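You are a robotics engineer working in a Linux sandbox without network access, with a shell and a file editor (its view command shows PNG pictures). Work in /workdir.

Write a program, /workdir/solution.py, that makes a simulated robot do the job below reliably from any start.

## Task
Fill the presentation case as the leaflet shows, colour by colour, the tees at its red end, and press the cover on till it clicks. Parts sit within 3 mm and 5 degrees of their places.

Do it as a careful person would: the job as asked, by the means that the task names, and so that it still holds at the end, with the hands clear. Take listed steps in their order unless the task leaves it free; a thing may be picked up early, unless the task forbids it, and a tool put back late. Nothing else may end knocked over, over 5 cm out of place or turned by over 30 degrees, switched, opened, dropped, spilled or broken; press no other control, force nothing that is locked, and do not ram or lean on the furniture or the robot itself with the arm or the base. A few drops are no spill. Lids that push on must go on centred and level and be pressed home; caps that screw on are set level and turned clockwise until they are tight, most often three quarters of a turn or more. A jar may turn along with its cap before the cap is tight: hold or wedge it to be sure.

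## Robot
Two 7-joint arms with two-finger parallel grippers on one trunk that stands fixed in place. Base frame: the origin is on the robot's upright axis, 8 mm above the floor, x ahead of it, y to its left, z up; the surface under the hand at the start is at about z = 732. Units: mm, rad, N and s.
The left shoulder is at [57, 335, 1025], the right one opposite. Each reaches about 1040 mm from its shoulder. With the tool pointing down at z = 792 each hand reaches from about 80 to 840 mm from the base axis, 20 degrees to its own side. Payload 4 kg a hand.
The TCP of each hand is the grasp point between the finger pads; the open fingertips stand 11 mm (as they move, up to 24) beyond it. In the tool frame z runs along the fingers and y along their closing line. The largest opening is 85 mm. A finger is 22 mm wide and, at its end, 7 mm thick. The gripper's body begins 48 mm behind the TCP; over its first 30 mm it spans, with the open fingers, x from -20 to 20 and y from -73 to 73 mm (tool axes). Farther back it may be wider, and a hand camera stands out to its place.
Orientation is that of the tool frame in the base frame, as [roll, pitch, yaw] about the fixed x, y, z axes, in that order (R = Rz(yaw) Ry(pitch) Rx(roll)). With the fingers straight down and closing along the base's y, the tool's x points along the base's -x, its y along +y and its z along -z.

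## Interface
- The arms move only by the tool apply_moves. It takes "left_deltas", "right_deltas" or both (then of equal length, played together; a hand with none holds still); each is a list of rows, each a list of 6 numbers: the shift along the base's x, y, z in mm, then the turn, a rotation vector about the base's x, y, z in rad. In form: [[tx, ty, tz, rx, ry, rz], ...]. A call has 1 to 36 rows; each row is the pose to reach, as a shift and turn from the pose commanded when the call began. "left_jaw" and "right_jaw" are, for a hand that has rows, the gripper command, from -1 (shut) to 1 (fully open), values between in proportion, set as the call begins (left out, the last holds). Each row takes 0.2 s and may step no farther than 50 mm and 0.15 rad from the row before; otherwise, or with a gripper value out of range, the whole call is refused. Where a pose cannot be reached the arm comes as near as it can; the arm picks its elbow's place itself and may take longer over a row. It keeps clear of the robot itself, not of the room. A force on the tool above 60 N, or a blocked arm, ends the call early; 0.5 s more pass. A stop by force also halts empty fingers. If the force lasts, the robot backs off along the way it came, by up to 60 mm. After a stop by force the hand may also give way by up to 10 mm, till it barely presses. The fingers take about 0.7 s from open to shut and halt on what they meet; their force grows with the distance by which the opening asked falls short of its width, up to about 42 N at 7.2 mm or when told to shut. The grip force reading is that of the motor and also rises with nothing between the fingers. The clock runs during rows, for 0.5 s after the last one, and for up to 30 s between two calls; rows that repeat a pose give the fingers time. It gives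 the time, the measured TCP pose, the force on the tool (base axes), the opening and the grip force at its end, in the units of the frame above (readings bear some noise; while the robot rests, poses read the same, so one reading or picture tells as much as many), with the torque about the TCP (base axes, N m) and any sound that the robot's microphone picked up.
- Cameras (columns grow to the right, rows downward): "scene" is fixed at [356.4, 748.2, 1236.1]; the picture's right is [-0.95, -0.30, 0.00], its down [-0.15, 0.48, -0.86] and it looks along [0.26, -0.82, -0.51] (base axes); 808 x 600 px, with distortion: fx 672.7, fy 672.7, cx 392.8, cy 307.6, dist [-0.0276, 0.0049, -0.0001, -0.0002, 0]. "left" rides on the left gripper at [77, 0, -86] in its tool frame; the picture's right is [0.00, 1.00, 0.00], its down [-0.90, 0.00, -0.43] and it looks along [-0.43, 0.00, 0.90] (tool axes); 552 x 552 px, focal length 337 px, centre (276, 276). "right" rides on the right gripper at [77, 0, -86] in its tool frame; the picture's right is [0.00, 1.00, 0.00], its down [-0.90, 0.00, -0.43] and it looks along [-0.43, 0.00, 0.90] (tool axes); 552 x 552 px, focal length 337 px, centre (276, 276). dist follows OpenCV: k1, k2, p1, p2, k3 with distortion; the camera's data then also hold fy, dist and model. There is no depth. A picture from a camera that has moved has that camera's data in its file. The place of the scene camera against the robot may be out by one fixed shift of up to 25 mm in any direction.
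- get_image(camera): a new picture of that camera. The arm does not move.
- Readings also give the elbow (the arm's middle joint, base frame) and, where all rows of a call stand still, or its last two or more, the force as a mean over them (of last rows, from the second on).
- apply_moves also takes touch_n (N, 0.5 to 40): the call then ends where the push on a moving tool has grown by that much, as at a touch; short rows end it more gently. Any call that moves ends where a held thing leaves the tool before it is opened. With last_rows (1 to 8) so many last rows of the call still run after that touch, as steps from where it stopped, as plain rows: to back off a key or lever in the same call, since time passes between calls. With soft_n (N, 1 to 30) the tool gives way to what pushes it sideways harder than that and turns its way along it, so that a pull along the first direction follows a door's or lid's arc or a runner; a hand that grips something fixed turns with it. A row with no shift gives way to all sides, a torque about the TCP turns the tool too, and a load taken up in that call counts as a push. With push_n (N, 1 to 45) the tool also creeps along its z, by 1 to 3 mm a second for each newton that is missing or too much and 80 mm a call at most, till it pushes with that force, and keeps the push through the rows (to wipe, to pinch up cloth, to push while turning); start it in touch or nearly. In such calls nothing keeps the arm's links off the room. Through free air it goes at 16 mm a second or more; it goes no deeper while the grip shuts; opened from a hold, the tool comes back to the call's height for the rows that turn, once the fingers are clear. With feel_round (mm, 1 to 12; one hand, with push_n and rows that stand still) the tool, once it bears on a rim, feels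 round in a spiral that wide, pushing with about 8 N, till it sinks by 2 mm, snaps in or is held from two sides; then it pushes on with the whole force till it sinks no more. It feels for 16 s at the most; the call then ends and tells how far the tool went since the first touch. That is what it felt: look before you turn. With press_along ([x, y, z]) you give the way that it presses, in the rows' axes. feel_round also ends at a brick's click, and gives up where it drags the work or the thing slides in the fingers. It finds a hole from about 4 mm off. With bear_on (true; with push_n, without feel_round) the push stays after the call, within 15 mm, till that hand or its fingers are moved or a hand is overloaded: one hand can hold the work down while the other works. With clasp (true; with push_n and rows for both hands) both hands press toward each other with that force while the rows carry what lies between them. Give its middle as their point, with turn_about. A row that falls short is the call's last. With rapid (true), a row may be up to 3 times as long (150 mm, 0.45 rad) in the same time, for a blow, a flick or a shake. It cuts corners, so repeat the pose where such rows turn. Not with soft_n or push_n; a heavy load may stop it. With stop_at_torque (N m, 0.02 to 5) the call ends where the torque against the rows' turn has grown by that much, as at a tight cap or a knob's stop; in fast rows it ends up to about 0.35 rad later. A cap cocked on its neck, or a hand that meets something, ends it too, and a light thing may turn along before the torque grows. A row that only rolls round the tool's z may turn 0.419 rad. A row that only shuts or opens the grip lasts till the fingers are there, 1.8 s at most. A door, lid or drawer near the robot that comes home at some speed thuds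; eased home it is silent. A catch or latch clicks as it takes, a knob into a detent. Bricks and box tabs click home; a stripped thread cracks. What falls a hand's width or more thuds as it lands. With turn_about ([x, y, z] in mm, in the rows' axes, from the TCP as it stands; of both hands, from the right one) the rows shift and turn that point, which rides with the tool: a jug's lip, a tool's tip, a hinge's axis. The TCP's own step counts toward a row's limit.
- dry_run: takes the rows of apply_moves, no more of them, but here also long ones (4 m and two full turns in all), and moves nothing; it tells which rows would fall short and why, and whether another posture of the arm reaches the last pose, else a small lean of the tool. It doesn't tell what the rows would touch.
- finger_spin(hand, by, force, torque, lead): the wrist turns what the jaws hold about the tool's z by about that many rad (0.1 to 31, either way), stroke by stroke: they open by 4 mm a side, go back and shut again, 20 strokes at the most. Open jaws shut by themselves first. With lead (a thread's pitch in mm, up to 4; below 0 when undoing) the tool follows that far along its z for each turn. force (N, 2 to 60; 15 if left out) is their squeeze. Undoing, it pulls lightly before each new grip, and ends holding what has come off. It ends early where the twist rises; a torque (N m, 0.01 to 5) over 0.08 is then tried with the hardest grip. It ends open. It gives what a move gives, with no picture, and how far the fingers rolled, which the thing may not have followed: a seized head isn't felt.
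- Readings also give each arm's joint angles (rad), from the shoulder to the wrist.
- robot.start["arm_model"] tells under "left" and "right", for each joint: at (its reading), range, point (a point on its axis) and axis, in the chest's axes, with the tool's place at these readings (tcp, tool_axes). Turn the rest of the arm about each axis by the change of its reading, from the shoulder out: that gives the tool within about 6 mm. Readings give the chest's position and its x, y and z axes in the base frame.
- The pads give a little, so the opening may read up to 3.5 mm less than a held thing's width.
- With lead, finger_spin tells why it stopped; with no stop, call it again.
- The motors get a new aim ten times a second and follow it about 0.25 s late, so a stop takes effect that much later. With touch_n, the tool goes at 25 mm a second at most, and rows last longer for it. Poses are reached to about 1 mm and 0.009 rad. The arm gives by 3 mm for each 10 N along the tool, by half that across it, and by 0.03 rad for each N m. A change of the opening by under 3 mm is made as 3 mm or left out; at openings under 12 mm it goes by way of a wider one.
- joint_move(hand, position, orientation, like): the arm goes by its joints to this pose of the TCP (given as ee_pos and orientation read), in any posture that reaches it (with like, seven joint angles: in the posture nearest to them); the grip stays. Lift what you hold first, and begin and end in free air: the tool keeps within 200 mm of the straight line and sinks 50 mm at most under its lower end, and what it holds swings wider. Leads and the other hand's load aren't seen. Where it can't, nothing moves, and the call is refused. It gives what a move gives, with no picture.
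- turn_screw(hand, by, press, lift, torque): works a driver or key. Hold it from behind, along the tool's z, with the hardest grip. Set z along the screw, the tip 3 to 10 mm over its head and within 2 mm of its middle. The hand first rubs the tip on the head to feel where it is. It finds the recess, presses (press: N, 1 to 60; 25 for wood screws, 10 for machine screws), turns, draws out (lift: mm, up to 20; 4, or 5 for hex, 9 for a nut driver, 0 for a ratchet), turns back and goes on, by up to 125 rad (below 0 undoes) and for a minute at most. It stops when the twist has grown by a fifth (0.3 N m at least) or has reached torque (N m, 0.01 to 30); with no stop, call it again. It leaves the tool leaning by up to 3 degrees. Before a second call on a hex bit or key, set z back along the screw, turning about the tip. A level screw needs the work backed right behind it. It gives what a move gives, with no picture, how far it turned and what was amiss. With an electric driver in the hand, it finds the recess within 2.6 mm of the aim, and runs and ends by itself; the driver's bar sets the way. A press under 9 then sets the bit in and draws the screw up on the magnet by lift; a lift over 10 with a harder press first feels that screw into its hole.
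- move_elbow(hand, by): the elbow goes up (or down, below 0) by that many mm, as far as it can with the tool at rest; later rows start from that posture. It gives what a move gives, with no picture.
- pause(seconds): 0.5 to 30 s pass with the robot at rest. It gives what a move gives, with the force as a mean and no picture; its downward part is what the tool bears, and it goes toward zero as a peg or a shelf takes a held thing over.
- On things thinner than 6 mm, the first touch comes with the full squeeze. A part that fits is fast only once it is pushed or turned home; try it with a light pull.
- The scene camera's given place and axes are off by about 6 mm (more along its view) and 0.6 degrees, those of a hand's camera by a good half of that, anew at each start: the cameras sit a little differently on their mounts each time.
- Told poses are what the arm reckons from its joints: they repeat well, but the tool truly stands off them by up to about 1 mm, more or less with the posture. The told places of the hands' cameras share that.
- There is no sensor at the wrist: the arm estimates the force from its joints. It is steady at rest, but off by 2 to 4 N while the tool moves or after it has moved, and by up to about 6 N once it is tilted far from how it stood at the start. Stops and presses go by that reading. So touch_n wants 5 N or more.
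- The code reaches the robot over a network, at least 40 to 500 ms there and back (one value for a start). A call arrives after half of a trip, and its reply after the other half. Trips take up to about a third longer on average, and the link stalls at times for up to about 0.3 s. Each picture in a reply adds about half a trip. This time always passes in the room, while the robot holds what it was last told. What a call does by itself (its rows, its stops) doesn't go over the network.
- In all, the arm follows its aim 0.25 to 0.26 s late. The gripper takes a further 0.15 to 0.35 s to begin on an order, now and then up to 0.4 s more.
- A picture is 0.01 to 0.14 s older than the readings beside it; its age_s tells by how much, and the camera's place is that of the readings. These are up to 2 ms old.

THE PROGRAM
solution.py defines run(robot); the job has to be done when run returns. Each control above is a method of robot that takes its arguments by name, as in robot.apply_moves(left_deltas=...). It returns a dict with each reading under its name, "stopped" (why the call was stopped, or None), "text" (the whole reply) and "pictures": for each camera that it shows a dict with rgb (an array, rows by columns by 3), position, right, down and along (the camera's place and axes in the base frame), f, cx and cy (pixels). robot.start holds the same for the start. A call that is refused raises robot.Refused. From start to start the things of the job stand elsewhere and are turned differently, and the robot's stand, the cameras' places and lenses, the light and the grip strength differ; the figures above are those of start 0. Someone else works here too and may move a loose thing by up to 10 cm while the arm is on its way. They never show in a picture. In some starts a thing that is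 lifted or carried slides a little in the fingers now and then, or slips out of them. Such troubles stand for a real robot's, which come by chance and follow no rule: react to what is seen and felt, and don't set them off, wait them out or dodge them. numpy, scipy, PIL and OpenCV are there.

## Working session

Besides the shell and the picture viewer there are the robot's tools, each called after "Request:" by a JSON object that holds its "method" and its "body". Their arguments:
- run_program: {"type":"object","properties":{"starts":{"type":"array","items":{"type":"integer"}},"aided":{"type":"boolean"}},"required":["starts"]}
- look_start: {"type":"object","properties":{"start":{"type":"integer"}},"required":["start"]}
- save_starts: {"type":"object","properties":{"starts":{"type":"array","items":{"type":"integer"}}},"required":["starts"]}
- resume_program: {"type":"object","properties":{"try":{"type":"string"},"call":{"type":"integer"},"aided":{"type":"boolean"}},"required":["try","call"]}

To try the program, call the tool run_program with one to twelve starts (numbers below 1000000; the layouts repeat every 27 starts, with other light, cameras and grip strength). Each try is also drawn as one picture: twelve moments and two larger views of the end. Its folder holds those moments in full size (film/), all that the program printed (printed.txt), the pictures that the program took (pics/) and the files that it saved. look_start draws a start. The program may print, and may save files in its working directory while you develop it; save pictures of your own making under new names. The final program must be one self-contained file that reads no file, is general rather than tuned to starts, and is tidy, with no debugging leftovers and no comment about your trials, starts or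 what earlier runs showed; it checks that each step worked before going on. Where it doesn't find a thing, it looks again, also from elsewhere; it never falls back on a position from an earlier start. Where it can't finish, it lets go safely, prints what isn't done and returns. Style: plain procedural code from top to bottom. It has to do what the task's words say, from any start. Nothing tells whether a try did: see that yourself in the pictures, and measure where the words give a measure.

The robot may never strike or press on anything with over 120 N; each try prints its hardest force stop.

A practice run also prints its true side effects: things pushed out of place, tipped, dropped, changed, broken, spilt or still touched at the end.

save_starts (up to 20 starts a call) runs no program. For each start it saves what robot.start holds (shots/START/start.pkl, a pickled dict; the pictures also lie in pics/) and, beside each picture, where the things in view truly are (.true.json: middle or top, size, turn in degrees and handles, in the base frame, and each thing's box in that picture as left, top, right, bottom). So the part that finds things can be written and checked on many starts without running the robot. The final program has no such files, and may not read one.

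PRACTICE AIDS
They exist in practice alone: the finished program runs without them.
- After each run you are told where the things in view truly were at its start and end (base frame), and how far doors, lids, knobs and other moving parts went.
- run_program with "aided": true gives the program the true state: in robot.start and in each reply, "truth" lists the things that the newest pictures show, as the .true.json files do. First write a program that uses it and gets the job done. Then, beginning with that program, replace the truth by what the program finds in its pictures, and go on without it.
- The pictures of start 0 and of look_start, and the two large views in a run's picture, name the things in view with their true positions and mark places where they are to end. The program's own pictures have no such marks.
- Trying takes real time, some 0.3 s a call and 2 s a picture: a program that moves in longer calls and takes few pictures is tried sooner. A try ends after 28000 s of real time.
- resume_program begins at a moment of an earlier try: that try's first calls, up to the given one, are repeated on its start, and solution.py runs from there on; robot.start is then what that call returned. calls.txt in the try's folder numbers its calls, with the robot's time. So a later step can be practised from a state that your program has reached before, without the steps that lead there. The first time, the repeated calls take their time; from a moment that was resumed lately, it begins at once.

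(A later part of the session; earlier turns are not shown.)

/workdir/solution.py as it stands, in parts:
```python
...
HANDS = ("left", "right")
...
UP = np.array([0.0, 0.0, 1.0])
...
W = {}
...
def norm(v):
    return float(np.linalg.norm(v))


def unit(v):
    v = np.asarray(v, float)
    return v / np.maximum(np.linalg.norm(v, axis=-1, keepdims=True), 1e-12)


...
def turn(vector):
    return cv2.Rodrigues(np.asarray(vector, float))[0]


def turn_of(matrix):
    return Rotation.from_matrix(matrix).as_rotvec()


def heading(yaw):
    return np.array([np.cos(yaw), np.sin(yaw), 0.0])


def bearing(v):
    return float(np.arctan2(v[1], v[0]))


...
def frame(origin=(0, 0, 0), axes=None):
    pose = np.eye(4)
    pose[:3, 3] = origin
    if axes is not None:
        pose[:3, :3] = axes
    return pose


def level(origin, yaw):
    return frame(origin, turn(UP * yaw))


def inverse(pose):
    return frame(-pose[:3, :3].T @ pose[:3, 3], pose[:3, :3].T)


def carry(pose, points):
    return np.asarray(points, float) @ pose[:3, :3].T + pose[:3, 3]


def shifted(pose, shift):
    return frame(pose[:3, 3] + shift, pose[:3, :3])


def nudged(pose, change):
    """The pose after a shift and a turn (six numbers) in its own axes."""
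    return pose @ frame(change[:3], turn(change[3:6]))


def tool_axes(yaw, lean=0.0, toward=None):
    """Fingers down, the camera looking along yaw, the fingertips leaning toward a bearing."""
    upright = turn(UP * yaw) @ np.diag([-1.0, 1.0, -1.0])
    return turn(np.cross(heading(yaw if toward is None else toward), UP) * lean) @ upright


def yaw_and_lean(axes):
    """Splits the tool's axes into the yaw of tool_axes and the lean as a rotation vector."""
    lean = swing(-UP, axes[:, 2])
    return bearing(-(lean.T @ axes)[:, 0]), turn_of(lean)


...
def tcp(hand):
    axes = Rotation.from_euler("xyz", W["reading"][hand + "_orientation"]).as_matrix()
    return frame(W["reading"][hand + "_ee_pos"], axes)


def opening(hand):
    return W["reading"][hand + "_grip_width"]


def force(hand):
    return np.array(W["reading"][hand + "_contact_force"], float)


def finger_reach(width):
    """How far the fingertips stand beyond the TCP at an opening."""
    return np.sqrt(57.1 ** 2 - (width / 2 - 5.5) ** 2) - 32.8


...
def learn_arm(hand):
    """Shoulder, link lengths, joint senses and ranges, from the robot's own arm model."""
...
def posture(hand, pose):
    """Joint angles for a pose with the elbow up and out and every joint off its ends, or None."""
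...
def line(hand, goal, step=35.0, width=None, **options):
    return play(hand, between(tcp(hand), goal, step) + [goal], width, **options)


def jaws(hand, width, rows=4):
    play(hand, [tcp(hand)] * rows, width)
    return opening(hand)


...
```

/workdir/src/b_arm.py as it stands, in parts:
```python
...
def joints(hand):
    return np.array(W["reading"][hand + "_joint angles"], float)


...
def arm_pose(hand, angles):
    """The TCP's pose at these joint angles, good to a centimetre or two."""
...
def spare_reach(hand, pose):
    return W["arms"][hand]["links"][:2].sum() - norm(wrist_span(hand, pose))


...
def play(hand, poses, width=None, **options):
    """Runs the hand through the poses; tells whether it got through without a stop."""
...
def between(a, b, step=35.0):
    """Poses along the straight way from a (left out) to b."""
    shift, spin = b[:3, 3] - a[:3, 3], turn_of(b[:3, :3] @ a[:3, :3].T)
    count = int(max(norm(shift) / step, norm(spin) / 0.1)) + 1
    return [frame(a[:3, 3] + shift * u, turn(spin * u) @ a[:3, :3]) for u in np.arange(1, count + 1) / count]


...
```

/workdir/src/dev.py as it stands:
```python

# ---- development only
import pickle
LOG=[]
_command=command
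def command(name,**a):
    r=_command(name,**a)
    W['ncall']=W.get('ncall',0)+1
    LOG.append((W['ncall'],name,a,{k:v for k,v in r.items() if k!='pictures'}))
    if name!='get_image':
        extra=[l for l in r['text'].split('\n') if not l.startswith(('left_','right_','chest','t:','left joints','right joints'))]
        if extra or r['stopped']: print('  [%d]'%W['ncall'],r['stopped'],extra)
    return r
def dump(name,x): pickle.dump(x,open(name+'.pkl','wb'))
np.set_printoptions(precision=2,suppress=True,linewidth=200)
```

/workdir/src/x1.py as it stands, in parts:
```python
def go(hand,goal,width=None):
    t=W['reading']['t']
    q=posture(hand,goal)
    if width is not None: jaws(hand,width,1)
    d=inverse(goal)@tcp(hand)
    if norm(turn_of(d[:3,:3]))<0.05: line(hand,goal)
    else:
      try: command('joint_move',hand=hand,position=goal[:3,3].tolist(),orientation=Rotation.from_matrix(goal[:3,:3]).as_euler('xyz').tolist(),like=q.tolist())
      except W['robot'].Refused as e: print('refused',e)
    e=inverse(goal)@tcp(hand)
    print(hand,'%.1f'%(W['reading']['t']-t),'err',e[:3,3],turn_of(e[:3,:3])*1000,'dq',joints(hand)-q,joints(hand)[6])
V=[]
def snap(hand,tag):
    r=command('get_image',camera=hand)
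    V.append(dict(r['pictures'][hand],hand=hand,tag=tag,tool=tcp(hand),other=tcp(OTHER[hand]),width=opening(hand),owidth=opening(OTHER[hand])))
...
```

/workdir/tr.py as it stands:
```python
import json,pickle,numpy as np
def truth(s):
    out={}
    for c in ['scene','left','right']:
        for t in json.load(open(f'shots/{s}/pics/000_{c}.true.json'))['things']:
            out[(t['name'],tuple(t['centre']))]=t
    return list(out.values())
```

View /workdir/tmp/a.jpg

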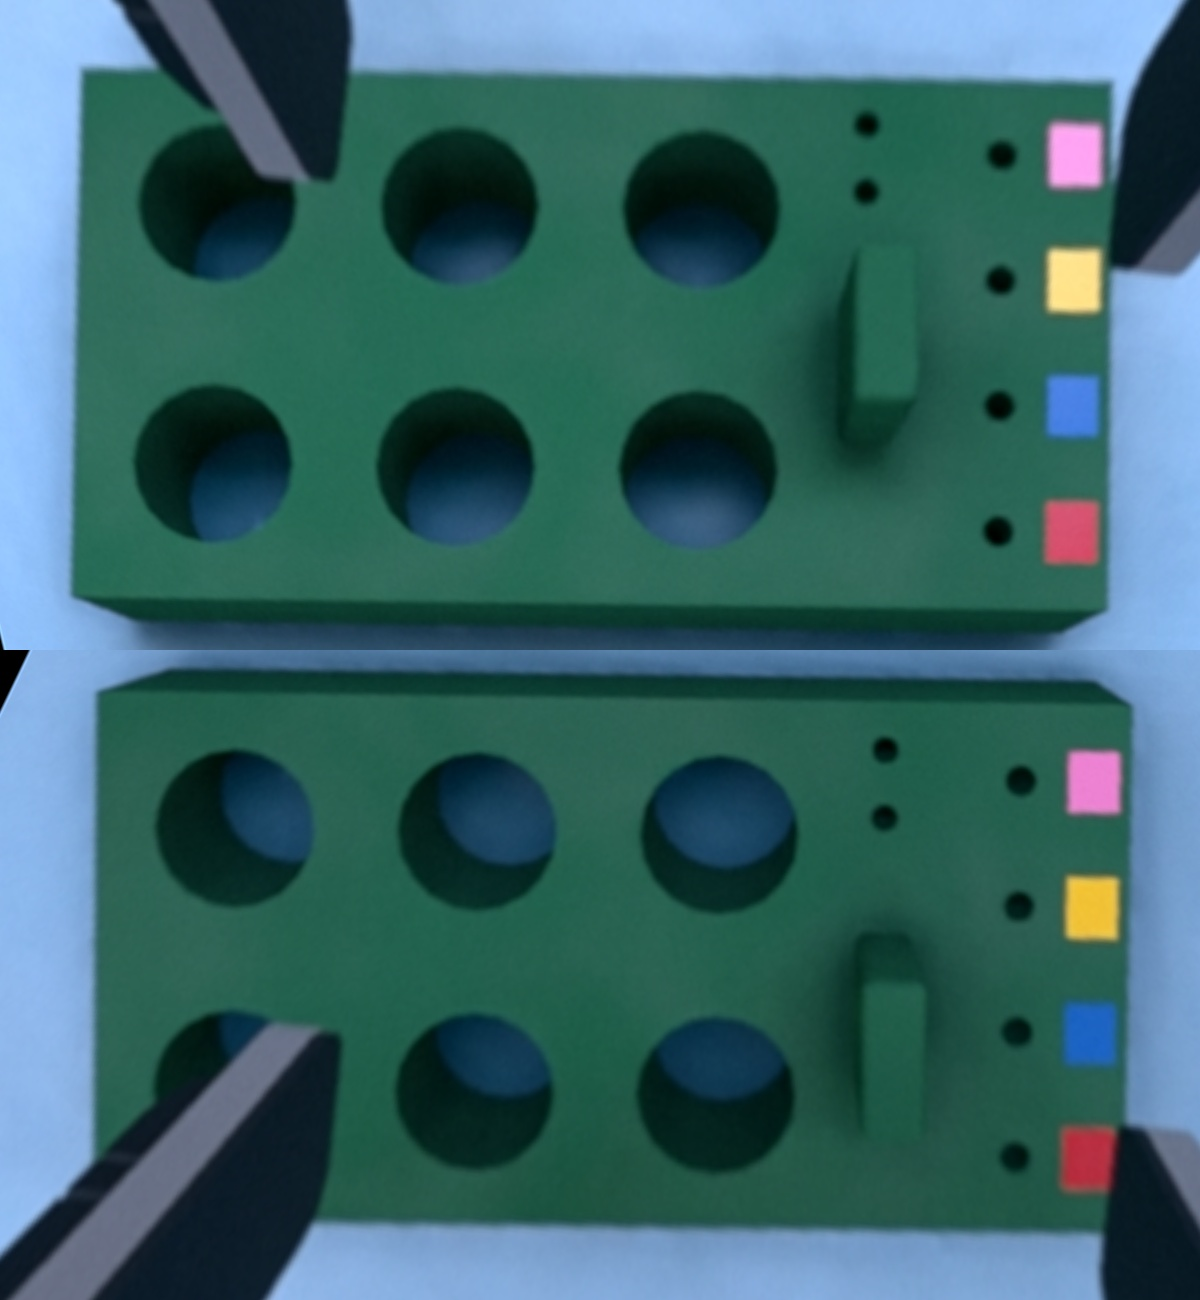

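```bash
cd /workdir; cat > src/c_shapes.py <<'E'

# ------------------------------------------------------------------ shapes
# A shape is a list of convex pieces, each a cloud of corner points, at nominal size.
# The whole set is scaled by one factor, which is measured on the insert.

def box(x0, x1, y0, y1, z0, z1):
    return np.array(list(itertools.product((x0, x1), (y0, y1), (z0, z1))), float)


def slab(length, width, z0, z1, x=0.0, y=0.0):
    return box(x - length / 2, x + length / 2, y - width / 2, y + width / 2, z0, z1)


def ring(radius, x=0.0, y=0.0, z=0.0, count=20):
    angles = np.arange(count) * 2 * np.pi / count
    return np.c_[x + radius * np.cos(angles), y + radius * np.sin(angles), np.full(count, z)]


# The insert's origin is the middle of its top; x points to the tee end.
POCKETS = [(x, y) for y in (25.9, -25.9) for x in (-75.6, -27.1, 21.4)]
TEE_HOLES = {"pink": (81.4, 37.6), "yellow": (81.4, 12.55), "blue": (81.4, -12.55), "red": (81.4, -37.6)}
PRONG_HOLES = [(54.3, 43.8), (54.3, 30.4)]
INSERT_MARKS = ([ring(15.6, x, y, count=36) for x, y in POCKETS]
                + [ring(2.9, x, y) for x, y in TEE_HOLES.values()]
                + [ring(2.5, x, y) for x, y in PRONG_HOLES]
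                + [slab(10.7, 12.5, 0.2, 0.2, 96.0, y) for _, y in TEE_HOLES.values()])


def gripper_shape(width):
    """The hand as boxes in the tool frame; the two pads come first."""
    tip, half = finger_reach(width), width / 2
    finger = [box(-11, 11, half, half + 7.5, tip - 38, tip),
              box(-8, 8, half, half + 13, tip - 38, tip - 7),
              box(-14, 14, half, half + 22, tip - 50, tip - 36),
              box(-20, 20, half, half + 36, tip - 62, tip - 48),
              box(-20, 20, 5, min(half + 56, 73), -80, tip - 60)]
    fingers = [piece * [1, side, 1] for piece in finger for side in (1, -1)]
    return fingers + [box(-20, 20, -20, 20, -80, -48), box(-40, 40, -42, 42, -330, -74),
                      box(-60, -38, -20, 20, -135, -82), box(62, 108, -18, 18, -118, -74),
                      box(38, 85, -48, 48, -200, -118)]

E
cat > src/d_fit.py <<'E'

# ------------------------------------------------------------------ cameras and outline fitting

def take_view(hand):
    picture = command("get_image", camera=hand)["pictures"][hand]
    return make_view(hand, picture, opening(hand), tcp(hand))


def make_view(hand, picture, width, tool):
    return {"hand": hand, "rgb": cv2.GaussianBlur(np.asarray(picture["rgb"], np.float32), (0, 0), 0.6),
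            "told": frame(picture["position"], np.c_[picture["right"], picture["down"], picture["along"]]),
            "f": picture["f"], "centre": np.array([picture["cx"], picture["cy"]]) - 0.5,
            "width": width, "tool": tool, "masks": {}}


def eye(view):
    """The camera's pose, corrected for how it truly sits on its mount."""
    return nudged(view["told"], W["mount"][view["hand"]])


def project(view, points):
    seen = carry(inverse(eye(view)), points)
    return seen[..., :2] / np.maximum(seen[..., 2:], 5.0) * view["f"] + view["centre"]


def rays(view, pixels):
    flat = (np.asarray(pixels, float) - view["centre"]) / view["f"]
    return unit(np.concatenate([flat, np.ones_like(flat[..., :1])], -1) @ eye(view)[:3, :3].T)


def at_height(view, pixels, z):
    """Where the rays through pixels meet the level z."""
    origin, ways = eye(view)[:3, 3], rays(view, pixels)
    return origin + ways * (z - origin[2]) / np.minimum(ways[..., 2:], -0.02)


def sample(image, pixels):
    grid = np.asarray(pixels, np.float32)
    rows = grid.reshape(len(grid), -1, 2)
    values = cv2.remap(image, rows, None, cv2.INTER_LINEAR, borderMode=cv2.BORDER_REPLICATE)
    return values.reshape(grid.shape[:-1] + image.shape[2:])


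def grown(mask, pixels):
    kernel = cv2.getStructuringElement(cv2.MORPH_ELLIPSE, (2 * abs(pixels) + 1,) * 2)
    return (cv2.dilate if pixels > 0 else cv2.erode)(mask.astype(np.uint8), kernel)


def silhouette(view, pieces):
    mask = np.zeros(view["rgb"].shape[:2], np.uint8)
    for piece in pieces:
        hull = cv2.convexHull(np.clip(project(view, piece) * 8, -1e5, 1e5).astype(np.int32))
        cv2.fillConvexPoly(mask, hull, 1, shift=3)
    return mask


def blind_spots(view, screens=()):
    """Pixels taken up by the hand itself, by things in the way and by the picture's border."""
    hand = [carry(view["tool"], piece) for piece in gripper_shape(view["width"])[:11]]
    mask = grown(silhouette(view, hand), 2 if W["mount"][view["hand"]].any() else 14)
    mask |= grown(silhouette(view, screens), 3)
    mask[:3], mask[-3:], mask[:, :3], mask[:, -3:] = 1, 1, 1, 1
    return mask


def outline(view, shape, pose, blind):
    """Points (in the shape's frame) along its visible outline, and the outward normals in the picture."""
    points, normals, owners, hulls = [], [], [], []
    for number, piece in enumerate(shape):
        pixels = project(view, carry(pose, piece))
        order = cv2.convexHull(pixels.astype(np.float32), returnPoints=False)[:, 0]
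        order = np.r_[order, order[0]]
        sides = np.diff(pixels[order], axis=0)
        outward = unit(sides[:, ::-1] * [1, -1])
        run = np.r_[0, np.cumsum(np.linalg.norm(sides, axis=1))]
        count = int(np.clip(run[-1] / 2, 8, 60 + run[-1] ** 0.5 * 4))
        place = np.interp((np.arange(count) + 0.5) / count * run[-1], run, np.arange(len(run)))
        side = np.minimum(place.astype(int), len(sides) - 1)
        share = (place - side)[:, None]
        points.append(piece[order[side]] * (1 - share) + piece[order[side + 1]] * share)
        normals.append(outward[side])
        owners.append(np.full(count, number))
        hulls.append((outward, np.sum(outward * pixels[order[:-1]], axis=1)))
    points, normals, owners = map(np.concatenate, (points, normals, owners))
    pixels = project(view, carry(pose, points))
    keep = sample(blind, pixels) == 0
    for number, (outward, offset) in enumerate(hulls):
        keep &= (owners == number) | (((pixels + 0.3 * normals) @ outward.T - offset).max(axis=1) > 0)
    return points[keep], normals[keep]


def find_edges(view, pixels, normals, reach, colour):
    """Searches along each normal for where the colour ends (or, with None, for any edge)."""
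    steps = np.arange(-reach - 3, reach + 3.1, 0.5)
    along = normals[:, ::-1] * [1, -1]
    grid = (pixels[:, None, None] + normals[:, None, None] * steps[:, None, None]
            + along[:, None, None] * np.array([[-0.8], [0.0], [0.8]]))
    profile = sample(view["rgb"], grid).mean(axis=2)
    slope = np.linalg.norm(gaussian_filter1d(profile, 1.3, axis=1, order=1), axis=2) * 2
    weight = np.exp(-0.7 * (steps / reach) ** 2) * (np.abs(steps) <= reach)
    rows = np.arange(len(pixels))
    found = np.ones(len(pixels), bool)
    if colour:
        inside = sample(colour_mask(view, colour).astype(np.float32), grid).mean(axis=2)
        fall = -gaussian_filter1d(inside, 3.0, axis=1, order=1) * 7.5
        rough = np.argmax(fall * weight, axis=1)
        found = fall[rows, rough] > 0.4
        weight = np.exp(-0.5 * ((steps - steps[rough][:, None]) / 1.6) ** 2)
    peaks = np.zeros_like(slope)
    peaks[:, 1:-1] = slope[:, 1:-1] * ((slope[:, 1:-1] >= slope[:, :-2]) & (slope[:, 1:-1] > slope[:, 2:]))
    best = np.clip(np.argmax(np.sqrt(peaks) * weight, axis=1), 1, len(steps) - 2)
    before, top, after = (slope[rows, best + k] for k in (-1, 0, 1))
    offset = steps[best] + np.clip(0.25 * (after - before) / np.maximum(2 * top - before - after, 1e-6), -0.3, 0.3)
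    return pixels + normals * offset[:, None], found & (peaks[rows, best] > 1.5)


def match_outlines(views, model, pose, reach, blinds):
    """Pairs the outlines of a model (colour -> shape) with edges; also counts the points looked for."""
    matches, sought = [], 0
    for view, blind in zip(views, blinds):
        for colour, shape in model.items():
            points, normals = outline(view, shape, pose(view), blind)
            sought += len(points)
            if len(points):
                edges, found = find_edges(view, project(view, carry(pose(view), points)), normals, reach, colour)
                matches.append((view, points[found], normals[found], edges[found]))
    return matches, sought


def misfit(matches, pose):
    return np.concatenate([np.zeros(0)] + [np.sum((project(view, carry(pose(view), points)) - edges) * normals, axis=1)
                                           for view, points, normals, edges in matches])


def sized(pose, scale=None):
    return pose @ np.diag([scale or W["scale"]] * 3 + [1.0])


def softened(errors, width):
    """Residuals whose squares grow only slowly past width, so that wrong edges count little."""
    return np.sign(errors) * width * np.sqrt(np.log1p((errors / width) ** 2))


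def fit(views, model, guess, freedom, reaches=(8, 4, 2), screens=(), held=False):
    """Moves a model's pose until its outlines lie on the pictures' edges.

    freedom is how far each of the six pose numbers may be expected to change. With held, the
    pose is in the tool frame. Gives the pose and the share of the outline that fits.
    """
    freedom = np.array(freedom, float)
    spread = np.diag(freedom)[:, freedom > 0]
    blinds = [blind_spots(view, screens) for view in views]

    def posed(x):
        pose = sized(nudged(guess, spread @ x))
        return lambda view: view["tool"] @ pose if held else pose

    x = np.zeros(spread.shape[1])
    for reach in reaches:
        matches, sought = match_outlines(views, model, posed(x), reach, blinds)
        if sum(len(match[1]) for match in matches) < 12:
            return guess, 0.0
        x = least_squares(lambda x: np.r_[softened(misfit(matches, posed(x)), reach / 4), x], x, max_nfev=25).x
    return nudged(guess, spread @ x), float(np.sum(np.abs(misfit(matches, posed(x))) < 1.3)) / sought

E
cat > t1.py <<'E'
from solution import *
import time
A=pickle.load(open('runs/005_start0/views.pkl','rb'))
V=[make_view(v['hand'],v,v['width'],v['tool']) for v in A if v['tag']=='cal']
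W.update(mount={h:np.zeros(6) for h in HANDS},scale=1.0)
P0=level([507,278,753],np.radians(-84.5))
M=[];PS=[]
for v in V:
    t=time.time()
    P,q=fit([v],{None:INSERT_MARKS},P0,[9,9,9,.1,.1,.1],(9,6,3,2)); print(P[:3,3],turn_of(P[:3,:3]@P0[:3,:3].T)*1000,q,time.time()-t)
    m,_=match_outlines([v],{None:INSERT_MARKS},lambda v:P,2,[blind_spots(v)]); M+=m; PS.append(inverse(eye(v))@P)
# refine the marks with free poses per view
C=np.array([p.mean(0) for p in INSERT_MARKS])
own=[np.argmin(np.linalg.norm(m[1][:,None]-np.concatenate(INSERT_MARKS)[None],axis=2),axis=1) for m in M]
ids=np.concatenate([[k]*len(p) for k,p in enumerate(INSERT_MARKS)]); own=[ids[o] for o in own]
def res(x):
    d=x[:64].reshape(16,4); r=[]
    for k,(v,p,n,e) in enumerate(M):
        P=eye(v)@nudged(PS[k],x[64+6*k:70+6*k]); o=own[k]
        q=p+d[o,:3]+unit(p-C[o])*d[o,3:]
        r.append(softened(np.sum((project(v,carry(P,q))-e)*n,1),0.4))
    return np.r_[np.concatenate(r),x[:64]*0.3]
s=least_squares(res,np.zeros(64+60)); d=s.x[:64].reshape(16,4); print(np.c_[C+d[:,:3],d[:,3]], np.std(s.fun))
def res2(x,M):
    W['mount']['left']=x[:6]; P=sized(level(x[6:9],x[9]),x[10])
    return softened(misfit(M,lambda v:P),1.0)
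for sel in [range(10),[0,1,2,3,8],[0,2,4,5],[1,3,6,7]]:
    s=least_squares(res2,np.r_[np.zeros(6),P0[:3,3],np.radians(-84.5),1],args=([M[i] for i in sel],),x_scale='jac'); x=s.x
    print(x[:3],x[3:6]*1000,x[6:9],np.degrees(x[9]),x[10],np.std(s.fun))
    if len(sel)==10: X=x
res2(X,M); W['scale']=X[10]; P0=level(X[6:9],X[9])
for v in V:
    P,q=fit([v],{None:INSERT_MARKS},P0,[9,9,9,.1,.1,.1],(3,2)); print(P[:3,3]-P0[:3,3],turn_of(P[:3,:3]@P0[:3,:3].T)*1000,q)
G=[v for v in pickle.load(open('runs/004_start0/views.pkl','rb')) if v['tag']=='g']
ims=[]
for g in [G[0],G[1],G[3]]:
    v=make_view('left',g,g['width'],g['tool']); im=cv2.resize((255*(g['rgb'][...,::-1]/255.)**0.6).astype(np.uint8),None,fx=3,fy=3,interpolation=cv2.INTER_CUBIC)
    for p in gripper_shape(g['owidth']): cv2.polylines(im,[cv2.convexHull((project(v,carry(g['other'],p))*3+1).astype(np.int32))],True,(0,255,0),1)
    ims.append(im[::-1,::-1][60:860,530:1200])
cv2.imwrite('tmp/a.jpg',np.hstack(ims))
ims=[]
for g in [A[0],A[-2]]:
    v=make_view('left',g,g['width'],g['tool']); im=(255*(g['rgb'][...,::-1]/255.)**0.6).astype(np.uint8).copy()
    cv2.drawContours(im,cv2.findContours(blind_spots(v),cv2.RETR_LIST,1)[0],-1,(0,255,0)); ims.append(im)
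cv2.imwrite('tmp/b.jpg',np.hstack(ims))
E
cat src/[a-d]_*.py src/dev.py > solution.py; python3 t1.py
```

```text
[504.12 279.19 753.25] [ 0.71 -2.23 -3.49] 1.0 0.05685591697692871
[505.33 274.66 753.12] [-11.23  -1.49  -4.18] 1.0 0.053337812423706055
[509.64 276.11 753.08] [ 1.86  3.36 -6.42] 1.0 0.044878482818603516
[508.16 280.41 753.78] [14.13  1.68 -4.36] 0.9920634920634921 0.05332541465759277
[504.44 279.   751.99] [ 2.11  4.67 -3.81] 0.9966996699669967 0.05155444145202637
[504.1  278.94 754.41] [-3.17  3.01 -3.33] 1.0 0.04572415351867676
[505.05 275.14 752.32] [-10.83   1.59  -4.54] 0.9858934169278997 0.053696632385253906
[505.07 275.57 754.5 ] [-5.52 -5.37 -2.1 ] 1.0 0.05156254768371582
[503.57 279.06 751.89] [-0.98 -5.72 -3.85] 1.0 0.03960061073303223
[504.27 279.17 753.65] [ 0.71 -0.5  -3.09] 1.0 0.05348944664001465
[[-75.37  26.14   0.82   0.11]
 [-27.06  26.16   0.44   0.09]
 [ 21.34  26.16   0.11   0.09]
 [-75.48 -26.09   0.63   0.12]
 [-27.08 -26.14   0.34   0.12]
 [ 21.36 -26.14   0.02   0.12]
 [ 81.4   37.83  -0.21  -0.11]
 [ 81.42  12.66  -0.25  -0.12]
 [ 81.42 -12.55  -0.26  -0.09]
 [ 81.42 -37.75  -0.27  -0.06]
 [ 54.29  43.63  -0.06  -0.16]
 [ 54.29  30.09  -0.07  -0.16]
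 [ 95.9   37.83  -0.09  -0.13]
 [ 95.92  12.65  -0.09  -0.13]
 [ 95.91 -12.53  -0.13  -0.26]
 [ 95.92 -37.72  -0.14  -0.07]] 0.1547360108281147
[-2.05  0.96  3.13] [-7.86  2.7  -4.09] [506.64 277.42 753.11] -84.46175992881618 0.9909022669595119 0.3957117497428347
[ -1.82 -11.44  28.63] [-7.88  1.36 -4.33] [506.73 277.45 724.3 ] -84.46143786696956 0.9936224419279048 0.35760485916211926
[-2.22  2.26  0.05] [-1.85  3.4  -6.05] [506.69 277.69 753.47] -84.36951733636513 1.0043482696265182 0.31790899597856564
[-2.28  1.58 24.61] [-11.81   4.65  -3.68] [506.9  274.82 752.95] -84.44933792258213 0.8845810179455053 0.3949097173730153
[0.11 0.06 0.  ] [ 1.97 -9.14  1.05] 1.0
[ 0.06 -0.31  0.14] [-3.39 -0.8   0.01] 1.0
[ 0.2  -0.07 -0.11] [ 1.31 11.16 -2.25] 1.0
[-0.04  0.07  0.4 ] [ 6.16  1.06 -0.19] 0.9894179894179894
[ 0.22 -0.11 -0.2 ] [ 0.83 -3.19  0.17] 0.9967479674796748
[-0.11 -0.18  0.2 ] [-0.02 -6.01  0.12] 1.0
[-0.21  0.07  0.13] [-2.97  0.79 -0.38] 0.9858934169278997
[-0.15  0.1   0.06] [ 3.27 -0.87  0.64] 1.0
[ 0.15  0.15 -0.07] [ -0.23 -13.64   0.32] 1.0
[ 0.05 -0.04  0.1 ] [ 2.04 -8.28  1.15] 1.0
```

View /workdir/tmp/a.jpg

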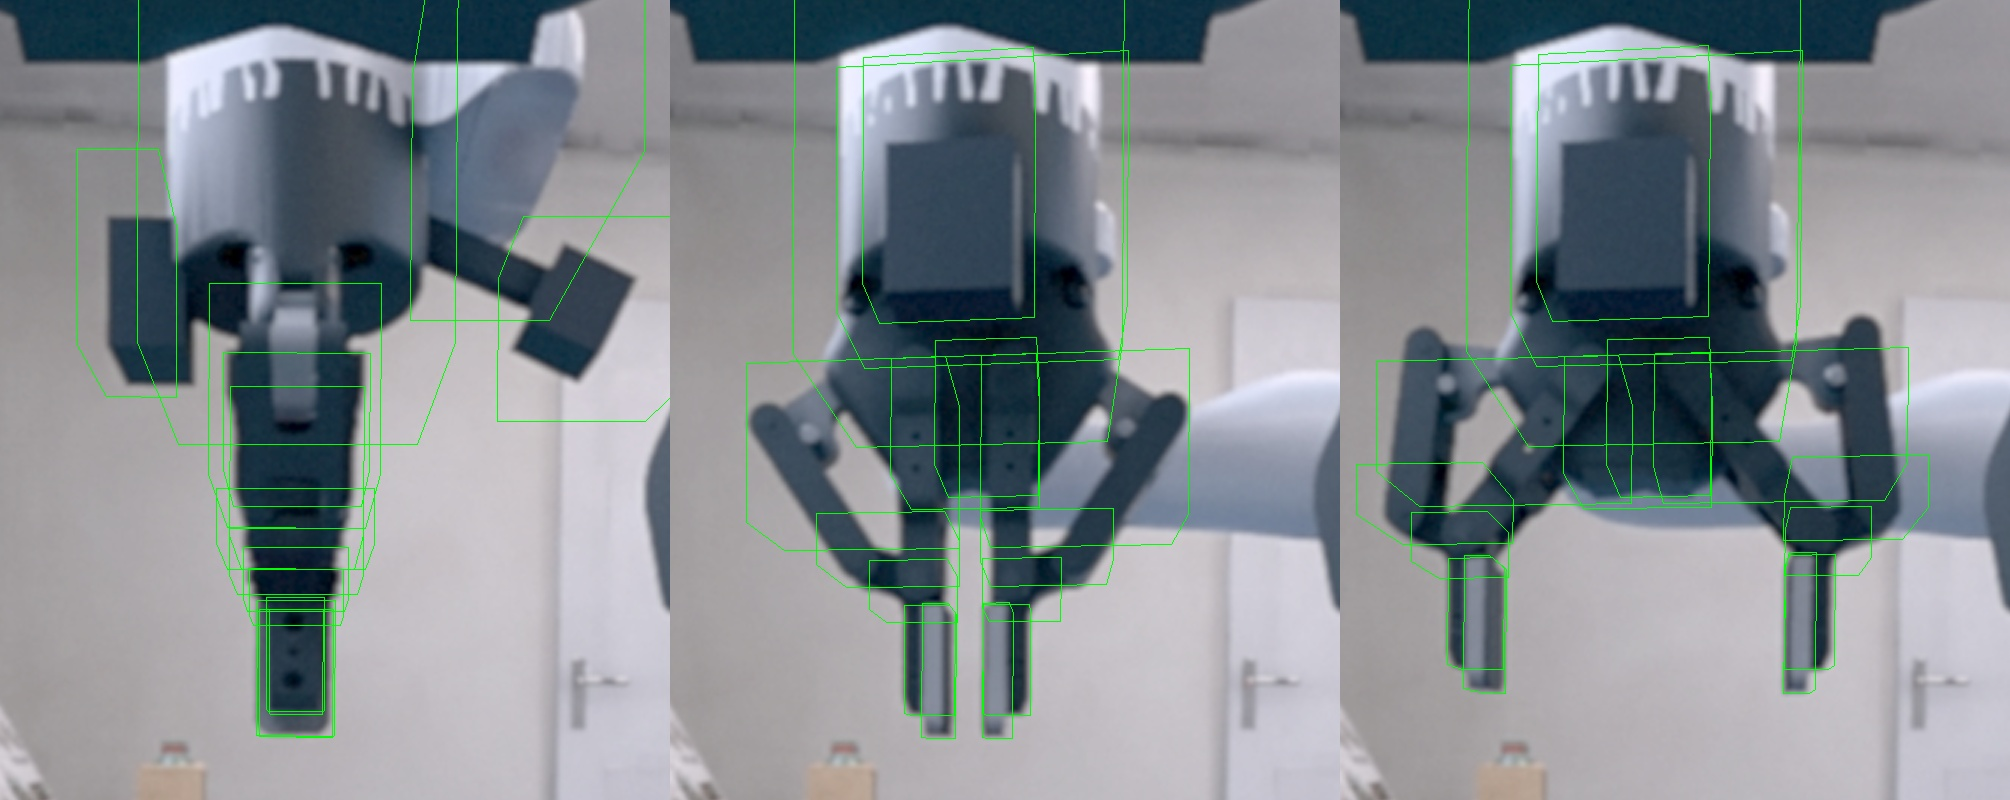

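View /workdir/tmp/b.jpg

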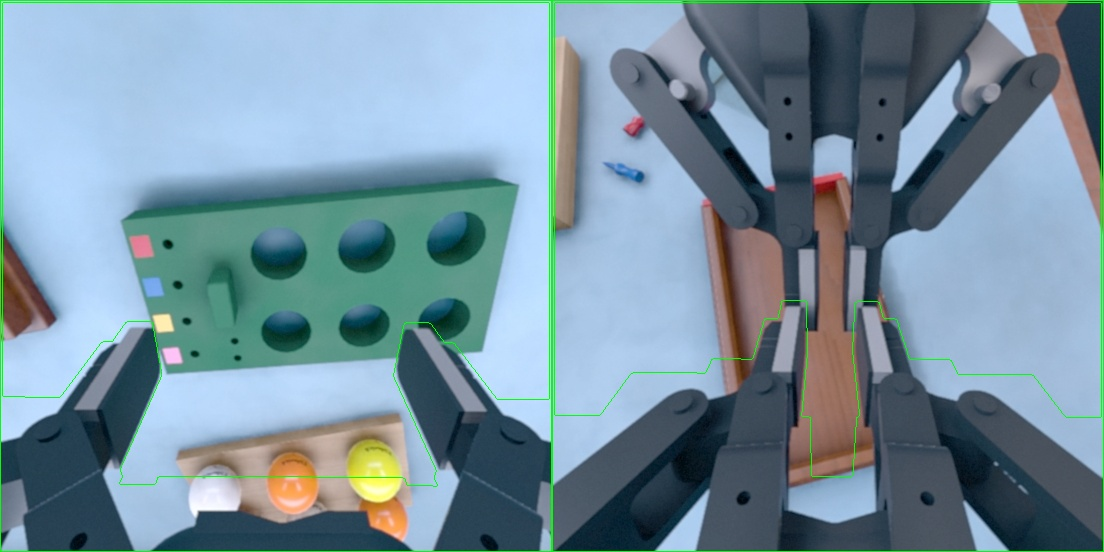

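```bash
cd /workdir; python3 - <<'E'
s=open('src/c_shapes.py').read()
s=s.replace("(25.9, -25.9) for x in (-75.6, -27.1, 21.4)","(26.15, -26.15) for x in (-75.5, -27.1, 21.35)").replace("37.6","37.75").replace("12.55","12.6").replace("[(54.3, 43.8), (54.3, 30.4)]","[(54.3, 43.6), (54.3, 30.1)]").replace("ring(15.6","ring(15.7").replace("ring(2.9","ring(2.8").replace("ring(2.5","ring(2.35").replace("slab(10.7, 12.5, 0.2, 0.2, 96.0","slab(10.5, 12.3, 0.2, 0.2, 95.9")
open('src/c_shapes.py','w').write(s)
E
cat src/[a-d]_*.py src/dev.py > solution.py
cat > t1.py <<'E'
from solution import *
import solution
A=pickle.load(open('runs/005_start0/views.pkl','rb'))
V=[make_view(v['hand'],v,v['width'],v['tool']) for v in A if v['tag']=='cal']
W.update(mount={h:np.zeros(6) for h in HANDS},scale=1.0)
P0=level([507,278,753],np.radians(-84.5))
M=[];PS=[]
for v in V:
    P,q=fit([v],{None:INSERT_MARKS},P0,[9,9,9,.1,.1,.1],(9,6,3,2))
    m,_=match_outlines([v],{None:INSERT_MARKS},lambda v:P,2,[blind_spots(v)]); M+=m; PS.append(inverse(eye(v))@P)
def pr(C,p,L):
    s=carry(inverse(C),p); u=s[:,:2]/s[:,2:]; u=u*(1+L[3]*np.sum(u*u,1,keepdims=True))
    return u*336.8*(1+L[0])+275.5+L[1:3]
for mask in [[0,0,0,0],[1,0,0,0],[0,1,1,0],[1,1,1,0],[1,0,0,1],[1,1,1,1]]:
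    def res(x):
        P=sized(level(x[6:9],x[9]),x[10])
        return np.r_[np.concatenate([softened(np.sum((pr(nudged(v['told'],x[:6]),carry(P,p),x[11:]*mask)-e)*n,1),1) for v,p,n,e in M]),x[11:]*1e-3]
    s=least_squares(res,np.r_[np.zeros(6),P0[:3,3],np.radians(-84.5),1,0,0,0,0],x_scale='jac'); x=s.x
    print(mask,x[:3],x[3:6]*1000,x[6:9],'%.4f'%x[10],x[11:]*[100,1,1,100],'%.3f'%np.std(s.fun))
    def res(x):
        return np.r_[np.concatenate([softened(np.sum((pr(np.eye(4),carry(nudged(PS[k],x[4+6*k:10+6*k]),p),x[:4]*mask)-e)*n,1),1) for k,(v,p,n,e) in enumerate(M)]),x[:4]*1e-3]
    s=least_squares(res,np.zeros(64),x_scale='jac'); print('    free',s.x[:4]*[100,1,1,100],np.std(s.fun))
E
python3 t1.py
```

```text
[0, 0, 0, 0] [-2.13  0.78  3.1 ] [-8.68  3.04 -4.75] [506.66 277.4  753.1 ] 0.9907 [0. 0. 0. 0.] 0.282
    free [0. 0. 0. 0.] 0.18347546193846484
[1, 0, 0, 0] [-2.11  0.78  3.33] [-8.56  2.9  -4.58] [506.66 277.46 753.14] 0.9929 [-0.38  0.    0.    0.  ] 0.280
    free [-0.52 -0.   -0.   -0.  ] 0.1823272190606177
[0, 1, 1, 0] [-2.09  0.87  3.39] [-10.04   4.11  -5.27] [506.65 277.37 753.09] 0.9892 [-0.    0.47  0.61  0.  ] 0.280
    free [0.   0.17 1.08 0.  ] 0.18219856916989632
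[1, 1, 1, 0] [-2.08  0.79  3.45] [-8.45  4.08 -5.15] [506.65 277.45 753.14] 0.9925 [-0.39  0.48 -0.03  0.  ] 0.279
    free [-0.26  0.17  0.59  0.  ] 0.18217846304949772
[1, 0, 0, 1] [-2.1   0.78  3.43] [-8.57  2.85 -4.66] [506.66 277.46 753.14] 0.9928 [-0.4  -0.    0.   -0.12] 0.280
    free [-0.53  0.    0.   -0.09] 0.18228001569108768
[1, 1, 1, 1] [-2.08  0.79  3.44] [-8.45  4.09 -5.15] [506.65 277.44 753.14] 0.9924 [-0.39  0.49 -0.03  0.01] 0.279
    free [-0.27  0.15  0.6  -0.08] 0.18214483598720058
```

```bash
cd /workdir; cat > t2.py <<'E'
from solution import *
from tr import *
import collections,json
W.update(mount={h:np.zeros(6) for h in HANDS},scale=1.0)
D=collections.defaultdict(list); crops=[]
for s in list(range(31))+[54]:
    st=pickle.load(open(f'shots/{s}/start.pkl','rb'))
    for h in HANDS:
        W['reading']=st; v=make_view(h,st['pictures'][h],85,tcp(h)); bl=blind_spots(v)
        hsv=cv2.cvtColor(v['rgb']/255,cv2.COLOR_RGB2HSV)
        def add(n,P,sel=None):
            p=project(v,P); ok=sample(bl,p)==0
            if ok.mean()<0.9: return
            c=sample(v['rgb'],p[ok]); x=cv2.cvtColor(c[None]/255,cv2.COLOR_RGB2HSV)[0]
            if sel:
                d=np.linalg.norm(unit(c)-unit(np.median(c,0)),axis=1) if sel is True else x[:,1]*(np.abs((x[:,0]-sel+180)%360-180)<30)
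                c=c[d>=np.quantile(d,0.95)]
            m=np.median(c,0); D[n].append(list(cv2.cvtColor(m[None,None]/255,cv2.COLOR_RGB2HSV)[0,0])+[s])
        g=np.array([[x,y,0] for x in np.linspace(-1,1,15) for y in np.linspace(-1,1,15)])
        for t in truth(s):
            c=np.array(t['centre']); n=t['name']; F=level(c,np.radians(t['yaw']))
            if 'lake' in n: add(n,c+g*10)
            elif 'castle' in n: add(n,c+g*12+[0,0,12*(t['tilt']==0)],{'r':359,'b':220,'y':65,'p':325}[n[0]])
            elif n=='green insert':
                add(n,carry(F,g*[60,3,0]))
                for k,(x,y) in TEE_HOLES.items(): add('sq '+k,carry(F,g*10+[96,y,0]),{'r':359,'b':220,'y':50,'p':325}[k[0]])
                add('table',carry(F,g*30+[0,110,-20]))
            elif n=='presentation case': add(n,carry(F,g*30)); add('redwall',carry(F,g*[15,30,0]+[108,0,10]),350)
            elif n=='clear cover': add('handle',carry(F,g*[15,2,0]+[0,0,36]))
            elif n=='tee block': add(n,carry(F,g*[80,10,0]+[0,0,10]))
            elif n=='ball rest': add(n,carry(F,g*[2,40,0]+[32,0,5]))
            elif n.startswith('pitch'): add(n,c+g*2+[0,0,15])
for n,x in sorted(D.items()):
    x=np.array(x); m=np.degrees(np.angle(np.exp(1j*np.radians(x[:,0])).mean()))%360; x[:,0]=(x[:,0]-m+180)%360-180+m
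    q=np.quantile(x,[0,.06,.5,.94,1],axis=0); print('%-20s'%n,len(x),q[:,0].round(),q[:,1],q[:,2])
E
python3 t2.py
```

```text
ball rest            27 [18. 25. 32. 39. 42.] [0.21 0.26 0.38 0.5  0.55] [0.41 0.48 0.56 0.68 0.74]
blue castle tee      30 [208. 212. 217. 219. 223.] [0.77 0.8  0.87 0.94 0.96] [0.33 0.35 0.46 0.67 0.74]
green insert         24 [147. 148. 156. 166. 182.] [0.5  0.52 0.61 0.7  0.77] [0.24 0.31 0.39 0.47 0.55]
handle               29 [ 7.  8. 20. 27. 29.] [0.19 0.28 0.49 0.67 0.7 ] [0.26 0.3  0.46 0.63 0.69]
orange lake ball     47 [10. 15. 19. 24. 27.] [0.45 0.5  0.73 0.87 0.96] [0.73 0.76 0.88 0.99 1.  ]
pink castle tee      28 [326. 328. 334. 347. 355.] [0.43 0.48 0.54 0.61 0.78] [0.34 0.46 0.68 0.82 0.92]
pink lake ball       28 [314. 321. 337. 347. 352.] [0.3  0.33 0.43 0.51 0.55] [0.69 0.73 0.88 0.99 1.  ]
pitch mark repairer  32 [117. 186. 232. 395. 400.] [0.05 0.06 0.15 0.29 0.31] [0.37 0.42 0.62 0.88 0.93]
presentation case    40 [ 2. 13. 17. 26. 30.] [0.2  0.22 0.49 0.69 0.78] [0.31 0.34 0.44 0.55 0.66]
red castle tee       30 [344. 353. 360. 366. 375.] [0.46 0.6  0.79 0.9  0.96] [0.34 0.35 0.49 0.68 0.77]
redwall              27 [-9. -4.  5. 15. 17.] [0.61 0.7  0.83 0.97 0.99] [0.19 0.24 0.39 0.57 0.58]
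sq blue              28 [211. 213. 216. 220. 222.] [0.66 0.69 0.81 0.89 0.94] [0.51 0.56 0.77 0.91 0.99]
sq pink              28 [305. 310. 330. 345. 347.] [0.28 0.32 0.42 0.48 0.52] [0.7  0.77 0.9  0.99 1.  ]
sq red               27 [-10.  -8.   1.   8.  11.] [0.59 0.64 0.74 0.86 0.92] [0.55 0.59 0.76 0.91 1.  ]
sq yellow            27 [43. 44. 49. 57. 60.] [0.47 0.5  0.7  0.9  0.93] [0.67 0.76 0.9  0.99 1.  ]
table                26 [ 78. 181. 209. 227. 227.] [0.1  0.15 0.26 0.41 0.45] [0.45 0.49 0.67 0.92 1.  ]
tee block            17 [19. 21. 35. 45. 45.] [0.27 0.29 0.33 0.42 0.42] [0.6  0.6  0.75 0.97 0.99]
white lake ball      57 [ 14.  25. 182. 296. 348.] [0.   0.01 0.06 0.13 0.24] [0.67 0.75 0.92 1.   1.  ]
yellow castle tee    15 [43. 45. 50. 57. 57.] [0.88 0.88 0.93 0.97 0.97] [0.45 0.49 0.67 0.78 0.78]
yellow lake ball     22 [56. 57. 63. 68. 70.] [0.45 0.46 0.72 0.89 0.91] [0.69 0.77 0.89 1.   1.  ]
```

```bash
cd /workdir; python3 - <<'E'
s=open('src/x1.py').read()
open('src/x0.py','w').write(s[:s.index('def run')].replace("    print(hand,'%.1f'","    if norm(e[:3,3])>2: print(hand,'%.1f'")+'''
def view(h,c,y,l,d,tag,width=None):
    p=frame(c,tool_axes(y,l))@frame([d*0.25,0,-d])
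    if posture(h,p) is None: print('no',h,c,y,l); return
    go(h,p,width); snap(h,tag)
def init(robot):
    W.update(robot=robot,reading=robot.start,arms={},mount={h:np.zeros(6) for h in HANDS},scale=1.0); [learn_arm(h) for h in HANDS]
''')
E
cat > src/x2.py <<'E'
def run(robot):
    init(robot)
    go('right',frame([400,-400,1000],tool_axes(0)))
    for y,l,d in [(0,-0.2,120),(-1.3,0.3,120),(0.25,0.5,90),(-2.9,0,110)]: view('left',[502,-27,761],y,l,d,'case')
    go('left',frame([400,500,1050],tool_axes(0)))
    for y,l,d in [(1.57,0.3,90),(1.57,0.1,200),(1.0,0.6,80),(0,0.2,90),(2.2,0.4,90),(1.57,0.1,60)]: view('right',[509,240,753],y,l,d,'cal')
    for y,l,d in [(0,-0.3,90),(0,0.3,60),(1.3,0,60),(-1.5,0,70)]: view('right',[675,-195,738],y,l,d,'tee')
    for y,l,d in [(0.2,0.6,110),(0.2,0,110)]: view('right',[757,-209,765],y,l,d,'block')
    for y,l,d in [(0.6,0.3,50),(1.7,0.2,50)]: view('right',[739,-124,775],y,l,d,'rep')
    for y,l,d in [(0,-0.3,110),(1.03,0.2,90),(-0.54,0.4,90),(2.6,0.1,80)]: view('right',[497,-330,815],y,l,d,'cover')
    g=frame([739,-124,788-14+24],tool_axes(np.radians(12)))
    go('right',shifted(g,[0,0,60]),30); line('right',g,10); print(jaws('right',0,6)); snap('right','rh')
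    for k in range(6):
        line('right',shifted(tcp('right'),[0,0,4]),2); print(tcp('right')[:3,3],force('right'),opening('right'))
    line('right',shifted(g,[0,0,120])); snap('right','rh')
    go('right',frame([560,-100,900],tool_axes(0))); snap('right','rh')
    view('left',[560,-100,860],-1.57,1.0,40,'rh2')
    go('right',frame([560,-100,900],tool_axes(1.57))); snap('left','rh2')
    dump('views',V);dump('log',LOG)
E
cat src/[a-d]_*.py src/dev.py src/x0.py src/x2.py > solution.py
```

```text
(no output)
```

Request:
{"method": "run_program", "body": {"starts": [0], "aided": true}}

```text
start 0: the program crashed; ended at 212 s after 45 calls; force stops 0; side effects: none; picture: runs/006_start0/film.png
truly, at the start (base frame, mm): presentation case middle [502.0, -27.0, 747.0], turned -76.0 degrees; green insert middle [507.0, 278.0, 752.0], turned -84.0 degrees; white lake ball middle [734.0, 282.0, 759.0], turned 87.0 degrees; yellow lake ball middle [657.0, 328.0, 759.0], turned 86.0 degrees; white lake ball middle [689.0, 205.0, 759.0], turned 87.0 degrees; orange lake ball middle [673.0, 266.0, 759.0], turned 87.0 degrees; pink lake ball middle [750.0, 220.0, 759.0], turned 84.0 degrees; orange lake ball middle [718.0, 344.0, 759.0], turned 89.0 degrees; pitch mark repairer middle [739.0, -124.0, 762.0], turned -78.0 degrees; red castle tee middle [672.0, -226.0, 738.0], turned 151.0 degrees; blue castle tee middle [679.0, -167.0, 738.0], turned -112.0 degrees; yellow castle tee middle [775.0, -292.0, 760.0], turned -78.0 degrees; pink castle tee middle [758.0, -209.0, 763.0], turned -78.0 degrees; clear cover middle [497.0, -330.0, 776.0], turned -121.0 degrees; ball rest middle [703.0, 274.0, 737.0], turned -76.0 degrees
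truly, at the end (base frame, mm): presentation case middle [502.0, -27.0, 747.0], turned -76.0 degrees; green insert middle [507.0, 278.0, 752.0], turned -84.0 degrees; white lake ball middle [734.0, 282.0, 759.0], turned 87.0 degrees; yellow lake ball middle [657.0, 328.0, 759.0], turned 86.0 degrees; white lake ball middle [689.0, 205.0, 759.0], turned 87.0 degrees; orange lake ball middle [673.0, 266.0, 759.0], turned 87.0 degrees; pink lake ball middle [750.0, 220.0, 759.0], turned 84.0 degrees; orange lake ball middle [718.0, 344.0, 759.0], turned 89.0 degrees; pitch mark repairer middle [739.0, -124.0, 762.0], turned -78.0 degrees; red castle tee middle [672.0, -226.0, 738.0], turned 151.0 degrees; blue castle tee middle [679.0, -167.0, 738.0], turned -112.0 degrees; pink castle tee middle [758.0, -209.0, 763.0], turned -78.0 degrees; clear cover middle [497.0, -330.0, 776.0], turned -121.0 degrees; tee block middle [757.0, -209.0, 744.0], turned -78.0 degrees
no right [675, -195, 738] 0 -0.3
refused it found no way there; nothing moved
right 0.0 err [10.44 47.25 31.7 ] [ 507.45  441.95 1643.8 ] dq [ 0.31  0.26  0.12 -0.8  -1.07  0.76 -0.68] 1.089
Traceback (most recent call last):
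  File "solution.py", line 485, in run
    go('right',shifted(g,[0,0,60]),30); line('right',g,10); print(jaws('right',0,6)); snap('right','rh')
    ~~^^^^^^^^^^^^^^^^^^^^^^^^^^^^^^^^
  File "solution.py", line 459, in go
    try: command('joint_move',hand=hand,position=goal[:3,3].tolist(),orientation=Rotation.from_matrix(goal[:3,:3]).as_euler('xyz').tolist(),like=q.tolist())
                                                                                                                                                 ^^^^^^^^
AttributeError: 'NoneType' object has no attribute 'tolist'
```

```bash
cd /workdir; cat >> src/b_arm.py <<'E'

def within_reach(hand, pose, spare=10.0):
    """The pose, leant outward about the TCP as far as the arm needs to reach it."""
    outward = heading(bearing(pose[:3, 3] - W["arms"][hand]["shoulder"]))
    for _ in range(110):
        if spare_reach(hand, pose) >= spare:
            break
        pose = frame(pose[:3, 3], turn(np.cross(outward, UP) * 0.01) @ pose[:3, :3])
    return pose


def spin_to(hand, goal):
    """The turn about the vertical that leads to the goal without winding the last joint to its end."""
    first, last = joints(hand), posture(hand, goal)
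    way = [] if last is None else [arm_pose(hand, first + (last - first) * u) for u in np.linspace(0, 1, 16)]
    yaws = np.unwrap([yaw_and_lean(pose[:3, :3])[0] for pose in [tcp(hand)] + way + [goal]])
    return yaws[-1] - yaws[0]


def route(hand, goal, height, pull=0.0):
    """Closely spaced poses: up to the height, across (bowed toward the robot by pull) and down to the goal."""
    start = tcp(hand)
    a, b = (shifted(pose, UP * max(height - pose[2, 3], 0.0)) for pose in (start, goal))
    (yaw, lean_a), (_, lean_b) = yaw_and_lean(a[:3, :3]), yaw_and_lean(b[:3, :3])
    spin = spin_to(hand, goal)
    across = [frame(a[:3, 3] * (1 - u) + b[:3, 3] * u - [pull * np.sin(np.pi * u), 0, 0],
                    turn(lean_a * (1 - u) + lean_b * u) @ tool_axes(yaw + spin * u))
              for u in np.linspace(0, 1, 50)]
    return [start] + [within_reach(hand, pose, 6.0) for pose in between(start, a, 15) + across + between(b, goal, 15)]


def paced(poses, speed=1.0):
    """Rows along closely spaced poses that start and end gently."""
    effort = [max(norm(b[:3, 3] - a[:3, 3]) / 46, norm(turn_of(b[:3, :3] @ a[:3, :3].T)) / 0.14, 1e-6) / speed
              for a, b in zip(poses, poses[1:])]
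    run = np.r_[0, np.cumsum(effort)]
    count = int(run[-1]) + 3
    pace = np.minimum(np.minimum(np.arange(1, count + 1), np.arange(count, 0, -1)), 3)
    rows = []
    for place in np.interp(np.cumsum(pace) / pace.sum() * run[-1], run, np.arange(len(run))):
        k = min(int(place), len(poses) - 2)
        step = inverse(poses[k]) @ poses[k + 1]
        rows.append(nudged(poses[k], np.r_[step[:3, 3], turn_of(step[:3, :3])] * (place - k)))
    return rows


def is_at(hand, goal, distance=4.0):
    gap = inverse(goal) @ tcp(hand)
    return norm(gap[:3, 3]) < distance and norm(turn_of(gap[:3, :3])) < distance / 80

E
python3 - <<'E'
s=open('src/x0.py').read()
s='''def go(hand,goal,width=None,height=0):
    play(hand,paced(route(hand,goal,height)),width)
    if not is_at(hand,goal): print('not there',hand,goal[:3,3],joints(hand))
'''+s[s.index('V=[]'):]
s=s.replace("if posture(h,p) is None","p=within_reach(h,p)\n    if posture(h,p) is None").replace("go(h,p,width); snap(h,tag)","go(h,p,width,860); snap(h,tag); print(joints(h)-posture(h,p))")
open('src/x0.py','w').write(s)
s=open('src/x2.py').read()
s=s.replace("g=frame([739,-124,788-14+24],tool_axes(np.radians(12)))","g=frame([739,-124,788-12],tool_axes(np.radians(12),0.1))@frame([0,0,-24])").replace("line('right',shifted(g,[0,0,120]))","line('right',shifted(g,[0,0,60]))")
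open('src/x2.py','w').write(s)
E
cat src/[a-d]_*.py src/dev.py src/x0.py src/x2.py > solution.py;  python3 -c "
from solution import *
import types
init(types.SimpleNamespace(start=pickle.load(open('shots/0/start.pkl','rb'))))
for y in [0,12,30,-30]:
  g=frame([739,-124,788-14+24+60],tool_axes(np.radians(y))); print(spare_reach('right',g),posture('right',g))"
```

```text
11.297281415859516 [ 0.22  1.24 -0.52  0.35  0.49  1.59  2.75]
11.297281415859516 None
11.297281415859516 [ 0.34  1.23  0.31  0.35 -0.29  1.57 -2.85]
11.297281415859516 [ 0.22  1.24 -0.52  0.35  0.49  1.59  2.23]
```

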